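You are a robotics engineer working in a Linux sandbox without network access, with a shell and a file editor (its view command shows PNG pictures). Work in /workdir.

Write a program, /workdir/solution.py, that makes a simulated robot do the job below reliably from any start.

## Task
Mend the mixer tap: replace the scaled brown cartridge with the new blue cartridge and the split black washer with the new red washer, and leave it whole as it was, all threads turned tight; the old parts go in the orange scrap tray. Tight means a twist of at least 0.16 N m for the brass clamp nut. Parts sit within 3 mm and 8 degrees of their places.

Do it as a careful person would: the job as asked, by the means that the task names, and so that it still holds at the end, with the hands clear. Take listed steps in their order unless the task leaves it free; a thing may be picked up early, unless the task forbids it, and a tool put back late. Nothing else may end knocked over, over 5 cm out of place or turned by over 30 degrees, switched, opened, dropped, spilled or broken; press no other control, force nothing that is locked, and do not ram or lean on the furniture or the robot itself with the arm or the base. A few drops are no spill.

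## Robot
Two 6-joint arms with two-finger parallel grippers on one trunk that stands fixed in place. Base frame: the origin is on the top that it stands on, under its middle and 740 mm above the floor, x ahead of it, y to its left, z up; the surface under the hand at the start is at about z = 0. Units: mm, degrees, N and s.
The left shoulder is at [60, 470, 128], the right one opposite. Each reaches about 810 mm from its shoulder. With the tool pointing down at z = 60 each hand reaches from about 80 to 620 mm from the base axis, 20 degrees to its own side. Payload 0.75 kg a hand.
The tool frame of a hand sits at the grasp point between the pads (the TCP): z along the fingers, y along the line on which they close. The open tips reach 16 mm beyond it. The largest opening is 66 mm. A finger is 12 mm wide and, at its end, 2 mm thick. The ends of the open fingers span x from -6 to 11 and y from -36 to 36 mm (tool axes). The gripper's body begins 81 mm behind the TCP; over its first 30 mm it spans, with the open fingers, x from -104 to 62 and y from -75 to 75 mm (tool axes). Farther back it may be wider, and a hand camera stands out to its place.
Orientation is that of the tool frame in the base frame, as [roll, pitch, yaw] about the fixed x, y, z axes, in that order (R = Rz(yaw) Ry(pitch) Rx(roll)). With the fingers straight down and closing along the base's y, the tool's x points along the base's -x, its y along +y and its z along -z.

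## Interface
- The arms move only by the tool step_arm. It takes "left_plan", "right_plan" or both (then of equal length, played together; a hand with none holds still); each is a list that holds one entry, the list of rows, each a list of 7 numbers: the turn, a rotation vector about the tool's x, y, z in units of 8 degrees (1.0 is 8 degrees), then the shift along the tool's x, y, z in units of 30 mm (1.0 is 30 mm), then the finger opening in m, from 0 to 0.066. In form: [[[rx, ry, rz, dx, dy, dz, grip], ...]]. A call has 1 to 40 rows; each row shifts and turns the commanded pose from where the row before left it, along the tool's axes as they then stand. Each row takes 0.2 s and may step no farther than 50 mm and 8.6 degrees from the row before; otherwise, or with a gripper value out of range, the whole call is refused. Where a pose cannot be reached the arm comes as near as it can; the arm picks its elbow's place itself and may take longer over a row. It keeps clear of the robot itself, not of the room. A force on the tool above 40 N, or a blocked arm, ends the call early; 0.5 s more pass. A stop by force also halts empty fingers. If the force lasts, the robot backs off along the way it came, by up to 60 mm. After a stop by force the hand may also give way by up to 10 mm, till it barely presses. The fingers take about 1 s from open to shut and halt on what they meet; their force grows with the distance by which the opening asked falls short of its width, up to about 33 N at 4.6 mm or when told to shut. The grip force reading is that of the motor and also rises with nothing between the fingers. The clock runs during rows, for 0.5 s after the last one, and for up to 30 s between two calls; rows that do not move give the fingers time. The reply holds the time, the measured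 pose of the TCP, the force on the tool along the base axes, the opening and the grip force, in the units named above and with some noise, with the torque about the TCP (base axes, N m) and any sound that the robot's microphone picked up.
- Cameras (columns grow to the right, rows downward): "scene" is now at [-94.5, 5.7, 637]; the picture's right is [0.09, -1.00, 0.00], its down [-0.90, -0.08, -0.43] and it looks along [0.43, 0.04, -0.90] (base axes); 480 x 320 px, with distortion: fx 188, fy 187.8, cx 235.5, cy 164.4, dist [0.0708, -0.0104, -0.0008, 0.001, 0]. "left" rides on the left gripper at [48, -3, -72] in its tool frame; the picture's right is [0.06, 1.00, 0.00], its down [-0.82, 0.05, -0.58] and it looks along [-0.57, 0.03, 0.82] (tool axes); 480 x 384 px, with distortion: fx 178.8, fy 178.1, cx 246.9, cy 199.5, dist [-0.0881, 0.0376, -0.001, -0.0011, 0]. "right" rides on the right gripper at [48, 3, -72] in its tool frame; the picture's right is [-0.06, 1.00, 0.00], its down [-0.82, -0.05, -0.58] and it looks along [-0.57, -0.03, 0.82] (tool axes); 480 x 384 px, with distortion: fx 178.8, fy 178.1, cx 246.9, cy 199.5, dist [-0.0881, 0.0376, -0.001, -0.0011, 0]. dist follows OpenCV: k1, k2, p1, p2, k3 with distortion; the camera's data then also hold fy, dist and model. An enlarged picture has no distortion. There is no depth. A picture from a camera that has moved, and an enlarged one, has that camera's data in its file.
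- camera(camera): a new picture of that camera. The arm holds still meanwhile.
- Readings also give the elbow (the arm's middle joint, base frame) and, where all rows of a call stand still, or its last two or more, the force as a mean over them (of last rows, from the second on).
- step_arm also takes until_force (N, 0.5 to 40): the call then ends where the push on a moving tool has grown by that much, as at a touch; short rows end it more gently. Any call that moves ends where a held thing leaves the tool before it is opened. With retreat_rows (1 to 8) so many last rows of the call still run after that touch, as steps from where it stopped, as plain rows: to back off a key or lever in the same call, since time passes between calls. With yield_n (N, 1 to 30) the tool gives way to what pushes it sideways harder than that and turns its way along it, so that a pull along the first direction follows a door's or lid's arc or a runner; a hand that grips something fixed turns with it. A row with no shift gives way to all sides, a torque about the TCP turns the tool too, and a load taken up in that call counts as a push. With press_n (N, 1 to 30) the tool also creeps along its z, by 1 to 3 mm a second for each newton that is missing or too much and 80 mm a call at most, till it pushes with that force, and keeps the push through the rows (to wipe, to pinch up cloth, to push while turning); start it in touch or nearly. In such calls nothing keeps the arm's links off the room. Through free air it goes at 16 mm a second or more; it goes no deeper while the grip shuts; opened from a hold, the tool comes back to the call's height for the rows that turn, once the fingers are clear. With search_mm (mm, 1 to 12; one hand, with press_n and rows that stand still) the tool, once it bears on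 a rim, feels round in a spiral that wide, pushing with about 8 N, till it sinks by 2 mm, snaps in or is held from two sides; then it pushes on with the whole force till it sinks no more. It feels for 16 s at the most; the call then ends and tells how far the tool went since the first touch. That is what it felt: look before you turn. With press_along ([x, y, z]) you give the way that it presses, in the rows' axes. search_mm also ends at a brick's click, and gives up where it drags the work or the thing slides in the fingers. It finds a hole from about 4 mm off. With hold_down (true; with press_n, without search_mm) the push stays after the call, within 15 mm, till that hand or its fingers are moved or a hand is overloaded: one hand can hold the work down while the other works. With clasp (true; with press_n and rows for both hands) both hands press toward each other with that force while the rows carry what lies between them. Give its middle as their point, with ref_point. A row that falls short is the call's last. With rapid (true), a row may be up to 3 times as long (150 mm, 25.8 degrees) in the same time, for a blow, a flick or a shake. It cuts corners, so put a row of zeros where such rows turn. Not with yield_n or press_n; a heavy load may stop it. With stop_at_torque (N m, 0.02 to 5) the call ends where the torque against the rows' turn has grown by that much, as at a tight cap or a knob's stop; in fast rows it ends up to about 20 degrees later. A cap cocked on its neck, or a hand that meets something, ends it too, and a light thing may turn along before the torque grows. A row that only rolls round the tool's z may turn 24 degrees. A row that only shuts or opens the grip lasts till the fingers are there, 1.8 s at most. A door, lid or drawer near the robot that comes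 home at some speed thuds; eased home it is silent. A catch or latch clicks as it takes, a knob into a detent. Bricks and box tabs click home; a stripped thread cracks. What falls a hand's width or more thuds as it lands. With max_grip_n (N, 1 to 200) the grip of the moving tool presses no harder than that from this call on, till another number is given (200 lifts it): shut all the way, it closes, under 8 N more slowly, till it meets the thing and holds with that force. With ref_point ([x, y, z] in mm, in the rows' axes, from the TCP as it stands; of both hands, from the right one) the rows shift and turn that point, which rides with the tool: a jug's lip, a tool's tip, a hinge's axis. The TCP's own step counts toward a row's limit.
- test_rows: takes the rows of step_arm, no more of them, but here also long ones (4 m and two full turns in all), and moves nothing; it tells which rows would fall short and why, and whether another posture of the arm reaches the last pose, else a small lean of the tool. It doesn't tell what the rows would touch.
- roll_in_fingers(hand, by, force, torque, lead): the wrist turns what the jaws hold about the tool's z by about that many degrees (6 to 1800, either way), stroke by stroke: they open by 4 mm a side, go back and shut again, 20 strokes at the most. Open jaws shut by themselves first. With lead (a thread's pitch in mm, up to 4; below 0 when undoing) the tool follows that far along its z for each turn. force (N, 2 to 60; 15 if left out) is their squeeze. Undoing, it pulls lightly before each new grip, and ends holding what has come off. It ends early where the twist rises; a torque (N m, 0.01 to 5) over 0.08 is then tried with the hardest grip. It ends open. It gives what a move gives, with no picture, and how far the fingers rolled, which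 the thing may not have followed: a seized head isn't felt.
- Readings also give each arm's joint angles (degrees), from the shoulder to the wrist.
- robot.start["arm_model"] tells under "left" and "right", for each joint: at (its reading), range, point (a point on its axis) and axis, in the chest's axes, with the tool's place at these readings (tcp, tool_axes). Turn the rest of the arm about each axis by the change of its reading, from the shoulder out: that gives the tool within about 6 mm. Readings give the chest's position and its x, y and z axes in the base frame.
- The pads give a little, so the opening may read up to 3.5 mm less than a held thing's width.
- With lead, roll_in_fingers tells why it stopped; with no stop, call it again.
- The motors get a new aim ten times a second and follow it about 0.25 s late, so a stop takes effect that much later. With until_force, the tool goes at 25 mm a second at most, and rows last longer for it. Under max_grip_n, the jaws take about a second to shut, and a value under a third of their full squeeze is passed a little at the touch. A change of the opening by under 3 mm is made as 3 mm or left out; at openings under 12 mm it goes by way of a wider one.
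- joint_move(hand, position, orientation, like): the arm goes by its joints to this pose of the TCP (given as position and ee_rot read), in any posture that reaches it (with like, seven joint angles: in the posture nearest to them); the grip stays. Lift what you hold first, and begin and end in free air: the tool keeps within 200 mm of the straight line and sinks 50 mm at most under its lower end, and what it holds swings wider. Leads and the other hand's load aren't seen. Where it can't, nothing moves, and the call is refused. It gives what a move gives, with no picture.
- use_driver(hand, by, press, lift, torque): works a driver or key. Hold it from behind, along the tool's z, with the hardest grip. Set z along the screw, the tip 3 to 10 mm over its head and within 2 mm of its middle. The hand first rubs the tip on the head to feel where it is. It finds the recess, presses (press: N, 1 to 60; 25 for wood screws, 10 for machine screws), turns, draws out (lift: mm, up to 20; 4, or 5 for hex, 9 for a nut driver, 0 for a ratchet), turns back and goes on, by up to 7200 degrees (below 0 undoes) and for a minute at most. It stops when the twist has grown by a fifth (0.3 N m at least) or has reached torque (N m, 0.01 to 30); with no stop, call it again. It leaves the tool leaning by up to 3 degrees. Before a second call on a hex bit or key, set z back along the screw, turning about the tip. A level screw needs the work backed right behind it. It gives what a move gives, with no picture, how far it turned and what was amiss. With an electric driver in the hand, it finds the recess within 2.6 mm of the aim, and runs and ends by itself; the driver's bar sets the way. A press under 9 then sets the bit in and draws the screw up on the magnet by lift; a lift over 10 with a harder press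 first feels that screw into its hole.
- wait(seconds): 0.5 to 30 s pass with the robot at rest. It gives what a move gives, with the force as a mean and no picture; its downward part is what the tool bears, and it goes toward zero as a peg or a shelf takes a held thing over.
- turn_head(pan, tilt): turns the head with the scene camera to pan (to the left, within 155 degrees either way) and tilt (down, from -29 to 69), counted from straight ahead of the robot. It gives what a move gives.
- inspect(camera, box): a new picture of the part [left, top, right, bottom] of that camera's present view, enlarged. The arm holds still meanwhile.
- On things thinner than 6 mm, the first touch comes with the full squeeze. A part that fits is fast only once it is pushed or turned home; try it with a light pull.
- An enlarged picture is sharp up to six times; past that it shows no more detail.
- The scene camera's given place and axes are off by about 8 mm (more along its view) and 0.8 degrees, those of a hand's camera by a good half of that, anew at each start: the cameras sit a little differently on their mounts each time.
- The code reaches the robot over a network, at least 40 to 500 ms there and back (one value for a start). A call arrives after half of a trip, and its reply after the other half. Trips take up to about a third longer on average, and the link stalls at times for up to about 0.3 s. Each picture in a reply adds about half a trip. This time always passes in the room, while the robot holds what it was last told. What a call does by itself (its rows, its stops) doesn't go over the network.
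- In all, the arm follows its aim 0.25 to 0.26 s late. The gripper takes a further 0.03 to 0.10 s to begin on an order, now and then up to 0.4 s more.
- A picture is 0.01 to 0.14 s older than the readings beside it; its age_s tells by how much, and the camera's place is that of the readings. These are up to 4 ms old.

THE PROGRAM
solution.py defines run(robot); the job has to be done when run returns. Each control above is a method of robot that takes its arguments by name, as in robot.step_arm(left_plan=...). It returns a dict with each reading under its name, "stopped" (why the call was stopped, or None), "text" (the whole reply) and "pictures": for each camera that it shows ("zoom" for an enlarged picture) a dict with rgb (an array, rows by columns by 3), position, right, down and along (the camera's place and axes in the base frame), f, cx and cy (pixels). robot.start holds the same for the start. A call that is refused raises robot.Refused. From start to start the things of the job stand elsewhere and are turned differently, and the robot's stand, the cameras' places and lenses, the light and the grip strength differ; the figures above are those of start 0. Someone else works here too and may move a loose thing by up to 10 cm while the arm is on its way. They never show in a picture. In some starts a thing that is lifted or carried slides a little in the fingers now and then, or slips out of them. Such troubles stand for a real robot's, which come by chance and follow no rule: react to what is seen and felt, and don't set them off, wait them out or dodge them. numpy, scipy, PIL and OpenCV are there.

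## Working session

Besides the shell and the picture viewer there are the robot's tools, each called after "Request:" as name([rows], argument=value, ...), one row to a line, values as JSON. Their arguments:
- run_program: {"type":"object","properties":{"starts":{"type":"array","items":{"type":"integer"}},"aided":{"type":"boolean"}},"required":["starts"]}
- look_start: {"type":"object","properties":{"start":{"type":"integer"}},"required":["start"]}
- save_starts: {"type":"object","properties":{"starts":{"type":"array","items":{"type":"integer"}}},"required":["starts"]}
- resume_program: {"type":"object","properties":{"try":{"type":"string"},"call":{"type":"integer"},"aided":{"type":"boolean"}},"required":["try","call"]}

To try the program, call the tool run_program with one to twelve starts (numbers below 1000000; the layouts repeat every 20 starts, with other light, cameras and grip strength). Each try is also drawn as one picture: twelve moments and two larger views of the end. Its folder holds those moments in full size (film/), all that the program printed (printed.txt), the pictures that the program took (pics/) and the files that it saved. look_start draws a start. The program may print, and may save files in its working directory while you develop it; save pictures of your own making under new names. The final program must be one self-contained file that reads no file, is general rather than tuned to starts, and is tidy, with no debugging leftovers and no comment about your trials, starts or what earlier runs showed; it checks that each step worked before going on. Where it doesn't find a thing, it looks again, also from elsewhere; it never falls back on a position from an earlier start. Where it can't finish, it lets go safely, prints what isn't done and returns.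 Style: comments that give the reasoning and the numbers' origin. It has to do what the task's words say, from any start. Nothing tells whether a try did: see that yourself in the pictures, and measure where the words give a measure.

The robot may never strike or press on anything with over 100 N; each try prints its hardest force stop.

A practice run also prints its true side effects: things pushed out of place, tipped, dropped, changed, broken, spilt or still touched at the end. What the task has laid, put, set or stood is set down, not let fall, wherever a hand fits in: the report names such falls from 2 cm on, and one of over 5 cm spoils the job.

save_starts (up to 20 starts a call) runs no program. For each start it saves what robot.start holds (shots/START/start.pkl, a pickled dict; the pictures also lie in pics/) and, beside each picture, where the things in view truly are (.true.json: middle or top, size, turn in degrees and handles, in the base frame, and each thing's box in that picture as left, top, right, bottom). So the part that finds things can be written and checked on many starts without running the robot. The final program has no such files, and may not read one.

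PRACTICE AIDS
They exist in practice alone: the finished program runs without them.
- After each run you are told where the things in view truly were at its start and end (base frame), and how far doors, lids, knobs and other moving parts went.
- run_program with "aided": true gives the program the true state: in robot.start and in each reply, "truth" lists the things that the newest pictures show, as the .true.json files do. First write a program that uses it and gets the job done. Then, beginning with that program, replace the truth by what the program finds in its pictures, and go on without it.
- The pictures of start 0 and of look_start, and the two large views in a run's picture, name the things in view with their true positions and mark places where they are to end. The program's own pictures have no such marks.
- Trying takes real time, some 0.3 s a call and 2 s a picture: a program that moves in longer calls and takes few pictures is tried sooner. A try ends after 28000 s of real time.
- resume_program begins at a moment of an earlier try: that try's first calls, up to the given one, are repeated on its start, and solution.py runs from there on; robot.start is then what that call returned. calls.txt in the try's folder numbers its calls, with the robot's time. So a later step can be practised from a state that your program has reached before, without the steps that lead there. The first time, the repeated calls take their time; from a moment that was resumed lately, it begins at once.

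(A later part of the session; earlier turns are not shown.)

Request:
run_program(starts=[270,271,272,273,274,275,276,277,278,279,280,281])

```text
start 270: the program ran to its end; ended at 778 s after 535 calls; force stops 0; side effects: none; picture: runs/066_start270/film.png
truly, at the start (base frame, mm): new blue cartridge middle [143.0, -43.0, 41.0], turned -92.0 degrees; new red washer middle [375.0, -165.0, 4.0], turned 98.0 degrees; chrome shroud middle [330.0, 0.0, 108.0], turned -90.0 degrees; mixer handle middle [299.0, 0.0, 145.0], turned -90.0 degrees; scrap tray top [194.0, 145.0, 4.0], turned -112.0 degrees; orange scrap tray middle [194.0, 145.0, 13.0], turned -112.0 degrees; leaflet middle [600.0, -8.0, 133.0], turned -74.0 degrees
truly, at the end (base frame, mm): new blue cartridge middle [328.0, 0.0, 107.0], turned -90.0 degrees; new red washer middle [329.0, 0.0, 120.0], turned 113.0 degrees; chrome shroud middle [330.0, 0.0, 108.0], turned -90.0 degrees; mixer handle middle [299.0, 0.0, 145.0], turned -90.0 degrees; scaled brown cartridge middle [177.0, 120.0, 45.0], turned -62.0 degrees; split black washer middle [201.0, 175.0, 8.0], turned -30.0 degrees; scrap tray top [189.0, 148.0, 4.0], turned -111.0 degrees; orange scrap tray middle [189.0, 148.0, 13.0], turned -111.0 degrees
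The tap is mended, and the old parts are in the tray.

start 271: the program ran to its end; ended at 661 s after 558 calls; force stops 0; side effects: none; picture: runs/066_start271/film.png
truly, at the start (base frame, mm): new blue cartridge middle [377.0, -132.0, 41.0], turned 72.0 degrees; new red washer middle [252.0, -215.0, 4.0], turned 10.0 degrees; chrome shroud middle [280.0, -50.0, 108.0], turned -90.0 degrees; mixer handle middle [249.0, -50.0, 145.0], turned -90.0 degrees; scrap tray top [386.0, 223.0, 4.0], turned -89.0 degrees; orange scrap tray middle [386.0, 223.0, 13.0], turned -89.0 degrees; leaflet middle [568.0, 68.0, 133.0], turned -86.0 degrees
truly, at the end (base frame, mm): new blue cartridge middle [278.0, -50.0, 107.0], turned -90.0 degrees; new red washer middle [280.0, -51.0, 120.0], turned 4.0 degrees; chrome shroud middle [280.0, -50.0, 108.0], turned -91.0 degrees; mixer handle middle [249.0, -49.0, 145.0], turned -91.0 degrees; scaled brown cartridge middle [387.0, 193.0, 45.0], turned -25.0 degrees; split black washer middle [387.0, 253.0, 8.0], turned -150.0 degrees; scrap tray top [387.0, 223.0, 4.0], turned -89.0 degrees; orange scrap tray middle [387.0, 223.0, 13.0], turned -89.0 degrees
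The tap is mended, and the old parts are in the tray.

start 272: the program ran to its end; ended at 662 s after 526 calls; force stops 0; side effects: none; picture: runs/066_start272/film.png
truly, at the start (base frame, mm): new blue cartridge middle [61.0, -126.0, 41.0], turned -164.0 degrees; new red washer middle [80.0, -29.0, 4.0], turned 107.0 degrees; chrome shroud middle [230.0, 0.0, 108.0], turned -90.0 degrees; mixer handle middle [199.0, 0.0, 145.0], turned -90.0 degrees; scrap tray top [162.0, 278.0, 4.0], turned -80.0 degrees; orange scrap tray middle [162.0, 278.0, 13.0], turned -80.0 degrees; leaflet middle [433.0, -40.0, 133.0], turned -99.0 degrees
truly, at the end (base frame, mm): chrome shroud middle [230.0, 0.0, 108.0], turned -90.0 degrees; mixer handle middle [200.0, 0.0, 145.0], turned -91.0 degrees; scaled brown cartridge middle [167.0, 249.0, 45.0], turned -152.0 degrees; split black washer middle [159.0, 306.0, 8.0], turned -165.0 degrees; scrap tray top [163.0, 277.0, 4.0], turned -80.0 degrees; orange scrap tray middle [163.0, 277.0, 13.0], turned -80.0 degrees; leaflet middle [433.0, -40.0, 133.0], turned -99.0 degrees
The tap is mended, and the old parts are in the tray.

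start 273: the program ran to its end; ended at 823 s after 629 calls; force stops 0; side effects: none; picture: runs/066_start273/film.png
truly, at the start (base frame, mm): new blue cartridge middle [150.0, -126.0, 41.0], turned -114.0 degrees; new red washer middle [180.0, -229.0, 4.0], turned 1.0 degrees; chrome shroud middle [280.0, -50.0, 108.0], turned -90.0 degrees; mixer handle middle [249.0, -50.0, 145.0], turned -90.0 degrees; scrap tray top [327.0, 245.0, 4.0], turned -94.0 degrees; orange scrap tray middle [327.0, 245.0, 13.0], turned -94.0 degrees; leaflet middle [554.0, -162.0, 133.0], turned -104.0 degrees
truly, at the end (base frame, mm): new blue cartridge middle [278.0, -50.0, 107.0], turned -91.0 degrees; new red washer middle [279.0, -51.0, 120.0], turned 13.0 degrees; chrome shroud middle [280.0, -50.0, 108.0], turned -90.0 degrees; mixer handle middle [249.0, -49.0, 145.0], turned -91.0 degrees; scaled brown cartridge middle [323.0, 214.0, 45.0], turned -40.0 degrees; split black washer middle [328.0, 272.0, 8.0], turned 180.0 degrees; scrap tray top [328.0, 244.0, 4.0], turned -94.0 degrees; orange scrap tray middle [328.0, 244.0, 13.0], turned -94.0 degrees; leaflet middle [554.0, -162.0, 133.0], turned -104.0 degrees
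The tap is mended, and the old parts are in the tray.

start 274: the program ran to its end; ended at 712 s after 529 calls; force stops 0; side effects: none; picture: runs/066_start274/film.png
truly, at the start (base frame, mm): new blue cartridge middle [234.0, -266.0, 41.0], turned 173.0 degrees; new red washer middle [269.0, -368.0, 4.0], turned -87.0 degrees; chrome shroud middle [230.0, -100.0, 108.0], turned -90.0 degrees; mixer handle middle [199.0, -100.0, 145.0], turned -90.0 degrees; scrap tray top [112.0, 204.0, 4.0], turned -67.0 degrees; leaflet middle [428.0, -218.0, 133.0], turned -86.0 degrees
truly, at the end (base frame, mm): chrome shroud middle [230.0, -100.0, 108.0], turned -90.0 degrees; mixer handle middle [200.0, -98.0, 145.0], turned -93.0 degrees; scaled brown cartridge middle [126.0, 178.0, 45.0], turned -146.0 degrees; split black washer middle [105.0, 234.0, 8.0], turned -152.0 degrees; scrap tray top [114.0, 206.0, 4.0], turned -68.0 degrees; orange scrap tray middle [114.0, 206.0, 13.0], turned -68.0 degrees; leaflet middle [428.0, -218.0, 133.0], turned -86.0 degrees
The tap is mended, and the old parts are in the tray.

start 275: the program ran to its end; ended at 728 s after 597 calls; force stops 0; side effects: none; picture: runs/066_start275/film.png
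truly, at the start (base frame, mm): new blue cartridge middle [162.0, -269.0, 41.0], turned -73.0 degrees; new red washer middle [319.0, -309.0, 4.0], turned 0.0 degrees; chrome shroud middle [330.0, -50.0, 108.0], turned -90.0 degrees; mixer handle middle [299.0, -50.0, 145.0], turned -90.0 degrees; scrap tray top [286.0, 219.0, 4.0], turned -112.0 degrees; orange scrap tray middle [286.0, 219.0, 13.0], turned -112.0 degrees; leaflet middle [578.0, -180.0, 133.0], turned -80.0 degrees
truly, at the end (base frame, mm): new blue cartridge middle [329.0, -50.0, 107.0], turned -91.0 degrees; new red washer middle [330.0, -51.0, 120.0], turned 30.0 degrees; chrome shroud middle [330.0, -50.0, 108.0], turned -90.0 degrees; mixer handle middle [299.0, -50.0, 145.0], turned -91.0 degrees; scaled brown cartridge middle [275.0, 190.0, 45.0], turned -52.0 degrees; split black washer middle [299.0, 249.0, 8.0], turned -75.0 degrees; scrap tray top [286.0, 219.0, 4.0], turned -112.0 degrees; orange scrap tray middle [286.0, 219.0, 13.0], turned -112.0 degrees; leaflet middle [578.0, -180.0, 133.0], turned -80.0 degrees
The tap is mended, and the old parts are in the tray.

start 276: the program ran to its end; ended at 749 s after 558 calls; force stops 0; side effects: none; picture: runs/066_start276/film.png
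truly, at the start (base frame, mm): new blue cartridge middle [181.0, -334.0, 41.0], turned -21.0 degrees; new red washer middle [279.0, -288.0, 4.0], turned -41.0 degrees; chrome shroud middle [330.0, -100.0, 108.0], turned -90.0 degrees; mixer handle middle [299.0, -100.0, 145.0], turned -90.0 degrees; scrap tray top [178.0, 145.0, 4.0], turned -89.0 degrees; leaflet middle [555.0, -196.0, 133.0], turned -102.0 degrees
truly, at the end (base frame, mm): chrome shroud middle [330.0, -100.0, 108.0], turned -90.0 degrees; mixer handle middle [299.0, -99.0, 145.0], turned -91.0 degrees; scaled brown cartridge middle [169.0, 114.0, 45.0], turned -115.0 degrees; split black washer middle [141.0, 184.0, 8.0], turned -57.0 degrees; scrap tray top [167.0, 144.0, 4.0], turned -88.0 degrees; orange scrap tray middle [167.0, 144.0, 13.0], turned -88.0 degrees; leaflet middle [555.0, -196.0, 133.0], turned -102.0 degrees
The tap is mended, and the old parts are in the tray.

start 277: the program ran to its end; ended at 609 s after 501 calls; force stops 0; side effects: none; picture: runs/066_start277/film.png
truly, at the start (base frame, mm): new blue cartridge middle [154.0, -67.0, 41.0], turned -80.0 degrees; new red washer middle [170.0, -262.0, 4.0], turned 0.0 degrees; chrome shroud middle [280.0, 0.0, 108.0], turned -90.0 degrees; mixer handle middle [249.0, 0.0, 145.0], turned -90.0 degrees; scrap tray top [335.0, 186.0, 4.0], turned -126.0 degrees; orange scrap tray middle [335.0, 186.0, 13.0], turned -126.0 degrees; leaflet middle [577.0, 83.0, 133.0], turned -91.0 degrees
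truly, at the end (base frame, mm): chrome shroud middle [280.0, 0.0, 108.0], turned -89.0 degrees; mixer handle middle [250.0, 0.0, 145.0], turned -91.0 degrees; scaled brown cartridge middle [315.0, 158.0, 45.0], turned -74.0 degrees; split black washer middle [355.0, 212.0, 8.0], turned -44.0 degrees; scrap tray top [335.0, 186.0, 4.0], turned -126.0 degrees; orange scrap tray middle [335.0, 186.0, 13.0], turned -126.0 degrees
The tap is mended, and the old parts are in the tray.

start 278: the program ran to its end; ended at 851 s after 555 calls; force stops 0; side effects: none; picture: runs/066_start278/film.png
truly, at the start (base frame, mm): new blue cartridge middle [320.0, -150.0, 41.0], turned 13.0 degrees; new red washer middle [440.0, 58.0, 4.0], turned -19.0 degrees; chrome shroud middle [330.0, 0.0, 108.0], turned -90.0 degrees; mixer handle middle [299.0, 0.0, 145.0], turned -90.0 degrees; scrap tray top [212.0, 212.0, 4.0], turned -98.0 degrees; orange scrap tray middle [212.0, 212.0, 13.0], turned -98.0 degrees; leaflet middle [636.0, 20.0, 133.0], turned -84.0 degrees
truly, at the end (base frame, mm): new blue cartridge middle [328.0, 0.0, 107.0], turned -91.0 degrees; new red washer middle [329.0, -1.0, 120.0], turned -23.0 degrees; chrome shroud middle [330.0, 0.0, 108.0], turned -90.0 degrees; mixer handle middle [300.0, 1.0, 145.0], turned -92.0 degrees; scaled brown cartridge middle [205.0, 177.0, 45.0], turned -46.0 degrees; split black washer middle [215.0, 239.0, 8.0], turned 165.0 degrees; scrap tray top [212.0, 211.0, 4.0], turned -98.0 degrees; orange scrap tray middle [212.0, 211.0, 13.0], turned -98.0 degrees
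The tap is mended, and the old parts are in the tray.

start 279: the program ran to its end; ended at 630 s after 515 calls; force stops 0; side effects: none; picture: runs/066_start279/film.png
truly, at the start (base frame, mm): new blue cartridge middle [264.0, -272.0, 41.0], turned 30.0 degrees; new red washer middle [133.0, -232.0, 4.0], turned -43.0 degrees; chrome shroud middle [280.0, -100.0, 108.0], turned -90.0 degrees; mixer handle middle [249.0, -100.0, 145.0], turned -90.0 degrees; scrap tray top [205.0, 215.0, 4.0], turned -111.0 degrees; leaflet middle [533.0, -76.0, 133.0], turned -71.0 degrees; orange scrap tray middle [205.0, 215.0, 13.0], turned -111.0 degrees
truly, at the end (base frame, mm): new blue cartridge middle [278.0, -100.0, 107.0], turned -90.0 degrees; chrome shroud middle [280.0, -100.0, 108.0], turned -89.0 degrees; mixer handle middle [249.0, -100.0, 145.0], turned -90.0 degrees; scaled brown cartridge middle [194.0, 188.0, 45.0], turned -57.0 degrees; split black washer middle [216.0, 245.0, 8.0], turned -15.0 degrees; scrap tray top [205.0, 215.0, 4.0], turned -111.0 degrees; orange scrap tray middle [205.0, 215.0, 13.0], turned -111.0 degrees
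The tap is mended, and the old parts are in the tray.

start 280: the program ran to its end; ended at 586 s after 482 calls; force stops 0; side effects: none; picture: runs/066_start280/film.png
truly, at the start (base frame, mm): new blue cartridge middle [202.0, -143.0, 41.0], turned 46.0 degrees; new red washer middle [108.0, -177.0, 4.0], turned 168.0 degrees; chrome shroud middle [230.0, 0.0, 108.0], turned -90.0 degrees; mixer handle middle [199.0, 0.0, 145.0], turned -90.0 degrees; scrap tray top [151.0, 247.0, 4.0], turned -124.0 degrees; orange scrap tray middle [151.0, 247.0, 13.0], turned -124.0 degrees; leaflet middle [530.0, -131.0, 133.0], turned -79.0 degrees
truly, at the end (base frame, mm): new blue cartridge middle [228.0, 0.0, 107.0], turned -90.0 degrees; chrome shroud middle [230.0, 0.0, 108.0], turned -91.0 degrees; mixer handle middle [199.0, 0.0, 145.0], turned -90.0 degrees; scaled brown cartridge middle [131.0, 223.0, 45.0], turned -61.0 degrees; split black washer middle [166.0, 272.0, 8.0], turned -31.0 degrees; scrap tray top [152.0, 247.0, 4.0], turned -124.0 degrees; orange scrap tray middle [152.0, 247.0, 13.0], turned -124.0 degrees; leaflet middle [530.0, -131.0, 133.0], turned -79.0 degrees
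The tap is mended, and the old parts are in the tray.

start 281: the program ran to its end; ended at 639 s after 547 calls; force stops 0; side effects: none; picture: runs/066_start281/film.png
truly, at the start (base frame, mm): new blue cartridge middle [91.0, -143.0, 41.0], turned 93.0 degrees; new red washer middle [246.0, -264.0, 4.0], turned 54.0 degrees; chrome shroud middle [330.0, -100.0, 108.0], turned -90.0 degrees; mixer handle middle [299.0, -100.0, 145.0], turned -90.0 degrees; scrap tray top [215.0, 119.0, 4.0], turned -61.0 degrees; leaflet middle [545.0, -69.0, 133.0], turned -99.0 degrees; orange scrap tray middle [215.0, 119.0, 13.0], turned -61.0 degrees
truly, at the end (base frame, mm): chrome shroud middle [330.0, -100.0, 108.0], turned -91.0 degrees; mixer handle middle [299.0, -100.0, 145.0], turned -90.0 degrees; scaled brown cartridge middle [225.0, 93.0, 45.0], turned -105.0 degrees; split black washer middle [200.0, 143.0, 8.0], turned -89.0 degrees; scrap tray top [215.0, 118.0, 4.0], turned -61.0 degrees; orange scrap tray middle [215.0, 118.0, 13.0], turned -61.0 degrees
The tap is mended, and the old parts are in the tray.
```

```bash
cd /workdir && ls runs/066_start270 && ls runs/066_start270/film && for s in 270 271 272 273 274 275 276 277 278 279 280 281; do echo "== $s"; cat runs/066_start$s/printed.txt | tail -8; done; tail -60 runs/066_start272/calls.txt | cut -c1-200
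```

```text
calls.txt
film
film.png
pics
printed.txt
solution.py
00_0s.png
01_36s.png
02_59s.png
03_95s.png
04_137s.png
05_196s.png
06_244s.png
07_341s.png
08_471s.png
09_613s.png
10_682s.png
11_778s.png
== 270
The tap is mended, and the old parts are in the tray.
== 271
The tap is mended, and the old parts are in the tray.
== 272
The tap is mended, and the old parts are in the tray.
== 273
The tap is mended, and the old parts are in the tray.
== 274
The tap is mended, and the old parts are in the tray.
== 275
The tap is mended, and the old parts are in the tray.
== 276
The tap is mended, and the old parts are in the tray.
== 277
The tap is mended, and the old parts are in the tray.
== 278
The tap is mended, and the old parts are in the tray.
== 279
The tap is mended, and the old parts are in the tray.
== 280
The tap is mended, and the old parts are in the tray.
== 281
The tap is mended, and the old parts are in the tray.
467 595.7 s step_arm
468 596.5 s step_arm
469 597.4 s step_arm
470 598.2 s step_arm
471 598.3 s inspect
472 599.7 s step_arm
473 599.8 s inspect
474 600.8 s step_arm
475 603.1 s step_arm
476 603.3 s inspect
477 603.6 s inspect
478 605.5 s step_arm
479 606.4 s step_arm
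480 606.5 s inspect
481 608.1 s step_arm
482 609.1 s step_arm
483 609.9 s step_arm
484 610.1 s inspect
485 611.8 s step_arm
486 612.0 s inspect
487 613.5 s step_arm
488 613.7 s inspect
489 615.6 s step_arm
490 618.0 s step_arm
491 618.9 s step_arm
492 619.0 s inspect
493 619.9 s step_arm
494 620.7 s step_arm
495 622.0 s step_arm
496 623.0 s step_arm
497 623.8 s step_arm
498 624.7 s step_arm
499 625.5 s step_arm
500 626.4 s step_arm
501 627.2 s step_arm
502 628.2 s step_arm
503 629.5 s step_arm
504 631.3 s step_arm
505 631.4 s inspect
506 632.8 s step_arm
507 634.2 s step_arm
508 636.1 s step_arm
509 637.5 s step_arm
510 639.6 s step_arm
511 640.7 s step_arm
512 641.6 s step_arm
513 642.4 s step_arm
514 643.3 s step_arm
515 645.1 s step_arm
516 647.0 s step_arm
517 649.0 s step_arm
518 651.3 s step_arm
519 653.1 s step_arm
520 654.0 s step_arm
521 654.8 s step_arm
522 655.6 s step_arm
523 655.7 s inspect
524 657.3 s step_arm
525 658.4 s step_arm
526 661.5 s step_arm
```

View /workdir/runs/066_start272/film.png

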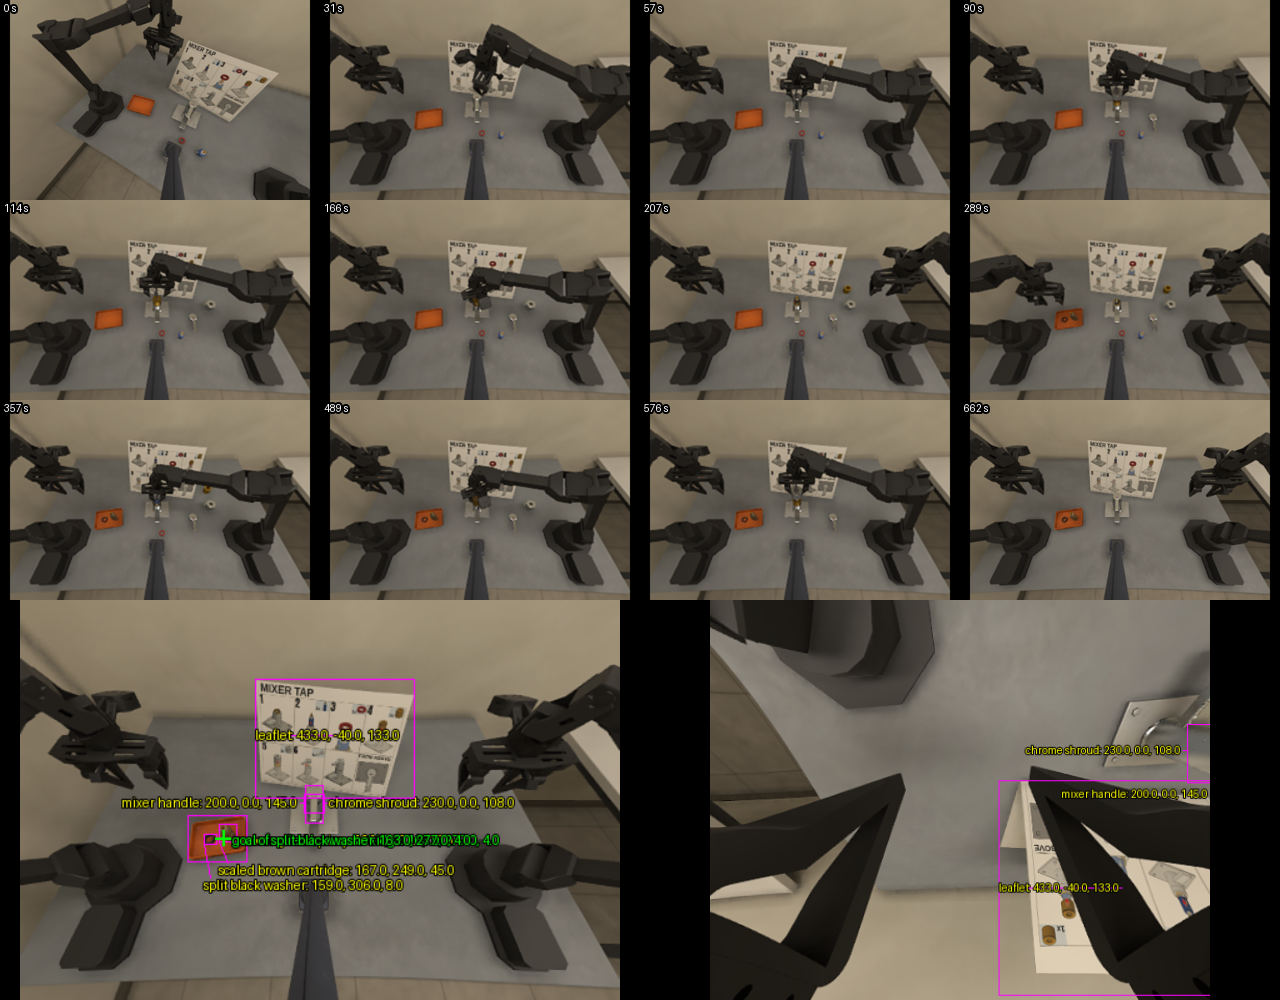

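```bash
cd /workdir && python3 - <<'E'
from PIL import Image, ImageDraw
import glob
ims=[]
for s in range(270,282):
    f=sorted(glob.glob(f'runs/066_start{s}/film/*.png'))[-1]
    im=Image.open(f).convert('RGB'); 
    w,h=im.size
    im=im.crop((int(w*.18),int(h*.18),int(w*.82),int(h*.85))).resize((480,335),Image.LANCZOS)
    ImageDraw.Draw(im).text((4,4),str(s),fill='yellow'); ims.append(im)
m=Image.new('RGB',(480*4,335*3))
for i,im in enumerate(ims): m.paste(im,(480*(i%4),335*(i//4)))
m.save('/tmp/m.png'); print(w,h)
E
cat s6_job.py
```

```text
640 400
# ---------------------------------------------------------------------------------------------
# The job
# ---------------------------------------------------------------------------------------------

class Job(Bench):
    """Takes the tap apart, scraps the old parts and builds it up again."""

    def at_tap(self, arm, z):
        return self.tap[arm].raised(z)

    def hover(self, arm, top):
        """Brings the open hand over the tap, with the fingertips 8 mm above the height top."""
        arm.fingers(WIDE)
        self.travel(arm, self.at_tap(arm, max(top + TIP + 8, 150)).p, upright(self.tap[arm].yaw + 180), 1.5)

    def see_on_tap(self, arm, shape, foot, top, **options):
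        """Measures a shape on the tap's axis whose origin is at the height foot."""
        self.hover(arm, top)
        return self.measure(arm, shape, self.at_tap(arm, foot), 4, **{"shift": 2, **options})

    # -- taking parts off --

    def see_seated(self, arm, part):
        """The pose of a part that has not been touched yet."""
        if part in (self.old_washer, self.old_cartridge):         # their stem shows best
            stem = self.see_on_tap(arm, cartridge_shape("any", 58), FOOT, STEM_TOP, shift=(2, 2, 1), yaw=2)
            pose = stem.plumb(70).raised(part.seat - FOOT)
        else:
            pose = self.see_on_tap(arm, part.shape, part.seat, max(STEM_TOP, part.seat + part.height),
                                   yaw=2 if part.twists else 0.01, heights=(-3, 0, 3)).plumb(part.height)
        if pose.match < part.enough:
            raise Trouble("the %s is not seen on the tap" % part.name)
        if part is self.nut:                  # it shows the tap's axis better than the handle's dots
            self.tap[arm] = Pose(pose.p - UP * part.seat, self.tap[arm].R)
        return pose

    def seek_on_tap(self, arm, part):
        """The pose of a part that may be anywhere from its seat to the top of the stem, or None."""
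        shape = {self.old_cartridge: cartridge_shape("any", 50),
                 self.cartridge: cartridge_shape("blue", 33)}.get(part, part.shape)
        seat = self.at_tap(arm, part.seat)
        arm.fingers(WIDE)
        self.overlook(arm, seat, wrap(seat.yaw + 180), 50)            # from aside, which shows a tilt
        view = arm.look(block(seat.p, 40, part.seat, 185))
        found = []
        for tilt in (0, 10, 20, 30):
            guesses = [pose.swung(spin(way) @ [tilt, 0, 0], at_height(seat.p, max(pose.p[2], NECK_TOP)))
                       for pose in variants(seat, heights=range(0, 43, 3))
                       for way in range(0, 360, 30 if tilt else 360)]
            rough = search(view, shape, guesses, 5 + tilt / 6)
            found.append(fit(view, shape, rough, 2, 5 if tilt else 1, 8))
        pose = max(found, key=lambda pose: pose.match - pose.tilt / 150)
        if pose.match > 0.75 * part.enough:
            self.hover(arm, max(STEM_TOP, pose(part.cloud)[:, 2].max() + 4))
            pose = self.measure(arm, shape, pose, 4, 2, 1.5, 5)
        return pose if pose.match > max(part.enough, 0.55) else None

    def take_off(self, arm, part):
        """Takes a part off the tap if it is there, and tells whether it was."""
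        near = part.pose is None or np.hypot(*(part.pose.p - self.tap[arm].p)[:2]) < 120
        if not (part.on_tap or (near and not part.sure)):             # it may have fallen onto the tap
            return False
        pose = self.see_seated(arm, part) if part.sure else self.seek_on_tap(arm, part)
        part.on_tap = pose is not None
        if pose is None:
            part.pose = part.pose or self.at_tap(arm, 0)
            return False
        part.pose, part.seated = None, part.seated or pose
        if part is self.nut:
            self.unscrew(arm, Pose(pose.p, pose.R))
        else:
            # A washer overhangs the cartridge, so it can be gripped over its whole height; a
            # cartridge only above the tap's neck.
            tips = 0 if part.height < 10 else part.tips
            if part.height > 50:
                tips = max(tips, NECK_TOP + 4 - pose.p[2])
            hand = self.grasp(arm, part, pose, tips, range(-8, 9, 4), ["tap"])
            if hand is None:
                raise Trouble("the hand cannot get at the %s on the tap" % part.name)
            arm.fingers(self.ajar(part))
            self.travel(arm, *hand, 0.8)
            self.grip(arm, part, pose)
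            self.in_hand(arm, part.sure)
        self.pull(arm, (NECK_TOP if part.height > 50 else STEM_TOP) + 8)
        return True

    def pull(self, arm, z):
        """Pulls the held part straight up till its foot is at z; push fits take up to 25 N."""
        p, R = arm.p + UP * max(z + 2 - (arm.pose @ arm.holding.held).p[2], 5), arm.R
        for force in (0, 10, 18, 25, 30, 30):
            arm.move(p, R, pace=5, push=-force)
            if arm.p[2] > p[2] - 5:
                arm.holding.on_tap = False
                return
            if arm.stopped:                   # it is cocked, which a new grip puts right
                break
        raise Trouble("the %s does not come off" % arm.holding.name)

    # -- the nut --

    def roll(self, arm, by, **options):
        """Turns the hand about its own axis; such a row may turn up to 24 degrees."""
        count = int(abs(by) / 22) + 1
        arm.aim[5] += by * arm.way
        rows = [[0.0, 0.0, by / count / 8, 0.0, 0.0, 0.0, arm.grip / 1000]] * count
        arm.send(rows + arm.still(1), **options)

    def grip_nut(self, arm, nut, roll, pad):
        """Turns the open hand till its last joint reads roll, and shuts it with the nut at x = pad."""
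        self.roll(arm, (roll - arm.q[5]) * arm.way)
        R = arm.in_reach(nut([0, 0, self.nut.tips + TIP]), upright(arm.yaw))
        arm.settle(nut([0, 0, self.nut.tips]) - R @ [pad, 0, TIP], R, 1.0)
        self.grip(arm, self.nut, nut)

    def stroke(self, arm, nut, by, **options):
        """Three quarters of a turn. The jaws centre the hand at both ends, which gives the nut's axis."""
        self.grip_nut(arm, nut, -by / 2 * arm.way, 0.2)
        first = arm.pose
        if by > 0:
            arm.move(arm.p, arm.R, push=3)
        self.roll(arm, by, **options)
        if not arm.stopped:
            felt = first([(arm.p - first.p) @ first.R[:, 0], 0, TIP])
            nut.p[:2] += np.clip(felt - nut.p, -2, 2)[:2]

    def unscrew(self, arm, nut):
        """Ends holding the nut, once a light pull lifts it.

        The thread has 3.3 turns of 1.5 mm. A loose nut rests on it 4.5 mm above its seat, and may
        jam there if it is turned on.
        """
        loose = self.nut.seated.p[2] + 4.5
        strokes = 0 if nut.p[2] > loose - 1.5 else round((loose + 1.1 - nut.p[2]) / 1.125)
        front = nut([0, 0, self.nut.tips + TIP]), upright(self.tap[arm].yaw + 180)
        arm.fingers(self.ajar(self.nut))
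        self.travel(arm, *front, 0.8)
        for _ in range(6):
            for _ in range(strokes):
                self.stroke(arm, nut, -270)
                self.let_go(arm)
            nut.p[2] = max(nut.p[2], loose)
            arm.settle(nut([0, 0, self.nut.tips + TIP]), front[1], 2)
            self.grip_nut(arm, nut, arm.q[5], PAD_X)
            self.in_hand(arm, nut.tilt < 2)   # the grip straightens a nut that has fallen back askew
            low = arm.p
            arm.move(low + UP * 10, pace=4, push=-4)
            if arm.p[2] > low[2] + 5:
                return
            self.let_go(arm)
            strokes = 1
        raise Trouble("the nut does not come loose")

    def screw_down(self, arm, nut):
        """Turns the nut till the twist reads well over the 0.16 N m asked, since friction adds to it."""
        for _ in range(10):
            self.stroke(arm, nut, 270, stop_at_torque=0.2)
            snug = arm.stopped or arm.twist > 0.15
            self.let_go(arm)
            if not snug:
                continue
            # Jaws that slide far round a tight nut run off it: the rest goes in small steps, well centred.
            self.grip_nut(arm, nut, 0, PAD_X)
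            twists = []
            while len(twists) < 14 and not (twists[-2:] and min(twists[-2:]) > 0.42):
                self.roll(arm, 3)
                twists.append(arm.twist)
            self.let_go(arm)
            if min(twists[-3:]) > 0.27 or min(twists[-2:]) > 0.42:
                return
        raise Trouble("the nut does not get tight")

    # -- putting parts on --

    def slide_on(self, part, seat, entry, steps):
        """Lines the held part up above entry, lowers it by steps and looks whether it went on straight.

        entry and the steps (height, push) count from the seat. It gives the hand's pose for the seat.
        """
        arm, keyed = self.main, bool(part.twists)
        arm.snapped = False
        self.in_hand(arm)
        p, R = self.hand_for(arm, seat, keyed, ["tap"])
        if np.linalg.norm(p + UP * entry - arm.p) > 10:
            self.travel(arm, p + UP * (entry + 11), R)
            self.in_hand(arm)
        for nudge in ((0, 0), (0, 0), (0, 0), (1.2, 0), (-1.2, 0), (0, 1.2), (0, -1.2)):
            p, R = self.hand_for(arm, Pose(seat([*nudge, 0]), seat.R), keyed, ["tap"])
            arm.line_up(p + UP * (entry + 2), R)
            for height, push in steps:
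                for _ in range(2):            # friction alone may hold the hand up by 4 mm
                    arm.move(p + UP * height, R, pace=4, push=push)
                    if arm.p[2] < p[2] + height + 2.5:
                        break
                else:
                    break
            pose = self.in_hand(arm)
            if pose.tilt < 5 and pose.p[2] < seat.p[2] + steps[-1][0] + 3:
                part.on_tap = True
                return at_height(p, arm.p[2] + seat.p[2] - pose.p[2]), R
            arm.move(p + UP * (entry + 11), R, pace=5)
            self.in_hand(arm)
        raise Trouble("the %s does not go on" % part.name)

    def press(self, p, R, pushes):
        """Pushes harder and harder, till a snap is heard."""
        for push in pushes:
            if not self.main.snapped:
                self.main.move(p, R, pace=4, push=push)

    def press_on_top(self, top, opening, pushes):
        """Presses with the bare fingertips on a part that has slid in the grip instead of going home."""
        arm, R = self.main, upright(top.yaw + 180)
        p = top.p - R @ [PAD_X, 0, TIP]
        self.travel(arm, p + UP * 10, R, 0.8)
        arm.fingers(opening)
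        self.press(p, R, pushes)
        arm.move(p + UP * 10, R, pace=5)

    def rise(self):
        self.let_go(self.main)
        self.main.move(at_height(self.main.p, self.at_tap(self.main, 180).p[2]), pace=15)

    def is_home(self, part, within):
        """Whether a part is seen as low as it sat in the whole tap."""
        pose = self.see_on_tap(self.main, part.shape, part.seat, max(STEM_TOP, part.seat + part.height),
                               yaw=3 if part.twists else 0.01, heights=(-3, 0, 3))
        return pose.match > part.enough and abs(pose.p[2] - part.seated.p[2]) < within

    def snap_on(self, part, seat, entry, steps, pushes, opening):
        """Fits the shroud or the handle; opening is where the fingertips find its top face."""
        arm = self.main
        p, R = self.slide_on(part, seat, entry, steps)
        self.press(p, R, pushes)
        self.rise()
        if not arm.snapped:
            self.press_on_top(seat.raised(part.height), opening, (10, 20, 28, 34))
        if not self.is_home(part, 2.5 if arm.snapped else 0.8):
            raise Trouble("the %s does not snap home" % part.name)

    # -- the steps --

    def park(self, part):
        """Leaves a part on the table, wherever it is now."""
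        if self.take_off(self.main, part):
            self.stand_by(self.main, [self.main])
        elif not part.sure:
            last = part.pose
            try:
                self.locate(self.main, part)
            except Trouble:
                if part is not self.handle:
                    raise
                # Its dots show nowhere, so it may have fallen on its back.
                self.upturned.pose, self.upturned.sure = self.upturned.pose or last, False
                part.pose = self.turn_over(self.upturned)
                self.locate(self.main, part)

    def scrap(self, part):
        """Sets an old part down in the tray, by way of the table if no arm reaches both tap and tray."""
        def reaches(arm):
            return (arm.overreach(self.at_tap(arm, 150).p) < 0
                    and arm.overreach(self.tray.pose.p + UP * 60) < -30)

        if self.tray.pose is None:
            self.locate(self.arms[1], self.tray)
        arm = next(filter(reaches, (self.main, self.helper)), self.main)
        if self.take_off(arm, part) and not reaches(arm):
            self.stand_by(arm, self.arms)
        if not arm.holding:
            if not part.sure:
                self.locate(arm, part)
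            arm = min(self.arms, key=lambda arm: arm.overreach(self.tray.pose.p))
            # One that has fallen into the tray is set down properly as well, if a hand fits in.
            if (part is self.old_cartridge and self.in_tray(part.pose(part.middle))
                    and not self.table_grasp(arm, part, part.pose)):
                return
            self.fetch(arm, part)
        self.locate(arm, self.tray)
        # The tray's floor is 4 mm up, and each old part gets one half of it.
        taken = (self.old_washer.pose or self.tap[arm]).p
        halves = [self.tray.pose([x, 0, 4]) for x in (-30, 30)]
        self.put(arm, Pose(max(halves, key=lambda p: np.linalg.norm(p - taken))))
        self.locate(arm, self.tray)
        if not self.in_tray(part.pose.p, -15):
            raise Trouble("the %s is not in the tray" % part.name)

    def fit_cartridge(self, part):
        """Its foot enters the neck 32 mm above its seat, with its rib towards the spout."""
        arm = self.main
        self.park(part)
        neck = self.see_on_tap(arm, NECK, 0, NECK_TOP).plumb(97)
        if neck.match < 0.4:
            raise Trouble("the tap's neck is not seen")
        seat = Pose(at_height(neck.p, self.tap[arm].p[2] + part.seat), self.tap[arm].R)
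        self.fetch(arm, part)
        p, R = self.slide_on(part, seat, 34, ((30, 2), (25, 5), (19, 6)))
        self.let_go(arm)
        # The fingers take it again 38 mm above its foot, or they would meet the neck.
        p = at_height(p, seat.p[2] + 38 + TIP)
        arm.settle(p + UP * 19, R, 1)
        pose = self.measure(arm, cartridge_shape("blue", 16), seat.raised(19), 3, 2,
                            yaw=4, heights=(-3, 0, 3))
        to_go = pose.p[2] - seat.p[2]
        arm.settle(p + UP * to_go, R, 1)
        self.grip(arm, part, seat.raised(to_go))
        # The rib has some 5 degrees of play in its slot, which the handle would show.
        p, R = at_height(p, arm.p[2] - to_go), spin(np.clip(wrap(seat.yaw - pose.yaw), -5, 5)) @ R
        arm.move(p + UP * 9, R, pace=4, push=6)
        self.press(p, R, (6, 12, 18))
        self.rise()
        for first in (True, False):
            pose = self.see_on_tap(arm, cartridge_shape("blue", 33), FOOT, STEM_TOP,
                                   yaw=3, heights=(0, 3, 6))
            part.seated = pose.plumb(66)
            high = part.seated.p[2] - seat.p[2]
            if part.seated.match < 0.4 or not (first and 1.2 < high < 8):
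                break
            self.press_on_top(part.seated.raised(part.height - high), 0, (6, 12, 18))
        if part.seated.match < 0.4 or abs(high) > 2.5:
            raise Trouble("the new cartridge is not home")

    def fit_washer(self, part):
        """It passes the stem's top 32 mm, and the cartridge's collar 16 mm, above its seat."""
        arm, seat = self.main, self.cartridge.seated.raised(50)
        self.park(part)
        self.fetch(arm, part)
        self.slide_on(part, seat, 32, ((19, 0),))
        arm.fingers(0, FIRM)                  # round the stem it can't fold any more
        p, R = self.slide_on(part, seat, 16, ((13, 1), (8, 1)))
        self.press(p + UP, R, (2, 5))
        self.rise()
        pose = self.see_on_tap(arm, part.shape, part.seat, STEM_TOP, tilt=4)
        if pose.match < 0.4 or pose.tilt > 6 or abs(pose.p[2] - seat.p[2]) > 3:
            raise Trouble("the new washer is not home")

    def fit_nut(self, part):
        """It passes the stem's top 60 mm above its seat, and meets the thread 5 mm above it."""
        arm = self.main
        self.park(part)
        self.fetch(arm, part)
        p, R = self.slide_on(part, part.seated, 60, ((44, 0), (33, 0), (24, 0), (15, 0), (9, 1), (5, 3)))
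        self.press(p + UP * 5, R, (5,))
        self.let_go(arm)
        self.screw_down(arm, part.seated.raised(3))
        arm.move(self.at_tap(arm, 180).p, pace=15)
        if not self.is_home(part, 2):
            raise Trouble("the nut is not home")

    def fit_shroud(self, part):
        """It passes the stem's top 62 mm above its seat, and snaps on over the last 4 mm."""
        self.park(part)
        self.fetch(self.main, part)
        steps = ((46, 0), (37, 1), (25, 1), (13, 1), (4, 2))
        self.snap_on(part, part.seated, 62, steps, (6, 12, 18, 24), 34)

    def fit_handle(self, part):
        """Its socket meets the stem 13 mm above its seat, and has to be square with it."""
        self.park(part)
        stem = self.see_on_tap(self.main, cartridge_shape("blue", 58), FOOT, STEM_TOP, shift=(2, 2, 1), yaw=3)
        stem = stem.plumb(82)
        if stem.match < 0.4:
            raise Trouble("the stem is not seen")
        self.fetch(self.main, part)
        self.snap_on(part, stem.raised(part.seat - FOOT), 13, ((10, 2), (5, 3)), (4, 10, 16, 22), 12)

    # -- when a step fails --

    def free_hands(self):
        """Sets down whatever is held, and lifts the hands clear."""
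        for arm in self.arms:
            if arm.holding and arm.holding.on_tap:
                self.let_go(arm)
            if arm.holding:
                self.stand_by(arm, [arm])
            elif arm is self.busy:
                arm.fingers(max(arm.grip, 50))
                arm.move(at_height(arm.p, max(arm.p[2], CRUISE)), pace=15)

    def attempt(self, step, part):
        """Each new attempt begins by finding out where the part has got to."""
        for left in range(4, -1, -1):
            try:
                if left < 4 or any(arm.holding for arm in self.arms):
                    self.free_hands()
                return step(part) if part else step()
            except (Trouble, self.robot.Refused):
                if not left:
                    raise
                if part:
                    part.sure = False

    def run(self):
        steps = [("find the tap", self.survey, None)]
        for verb, step, part in (
                ("take off", self.park, self.handle), ("take off", self.park, self.shroud),
                ("take off", self.park, self.nut), ("scrap", self.scrap, self.old_washer),
                ("scrap", self.scrap, self.old_cartridge), ("fit", self.fit_cartridge, self.cartridge),
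                ("fit", self.fit_washer, self.washer), ("fit", self.fit_nut, self.nut),
                ("fit", self.fit_shroud, self.shroud), ("fit", self.fit_handle, self.handle)):
            steps.append(("%s the %s" % (verb, part.name), step, part))
        undone = [name for name, _, _ in steps]
        for name, step, part in steps:
            try:
                self.attempt(step, part)
                undone.remove(name)
            except Exception as trouble:      # whatever it was, the hands still have to let go safely
                print("Could not %s, because %s." % (name, trouble))
                if step != self.scrap or part.on_tap:     # a stray old part need not leave the tap in pieces
                    break
        if undone:
            print("Not done: %s." % ", ".join(undone))
        else:
            print("The tap is mended, and the old parts are in the tray.")
        for step in [self.free_hands] + [lambda arm=arm: self.rest(arm) for arm in self.arms]:
            try:
                step()
            except Exception as trouble:
                print("The hands may not be clear, because %s." % trouble)


def run(robot):
    Job(robot).run()
```

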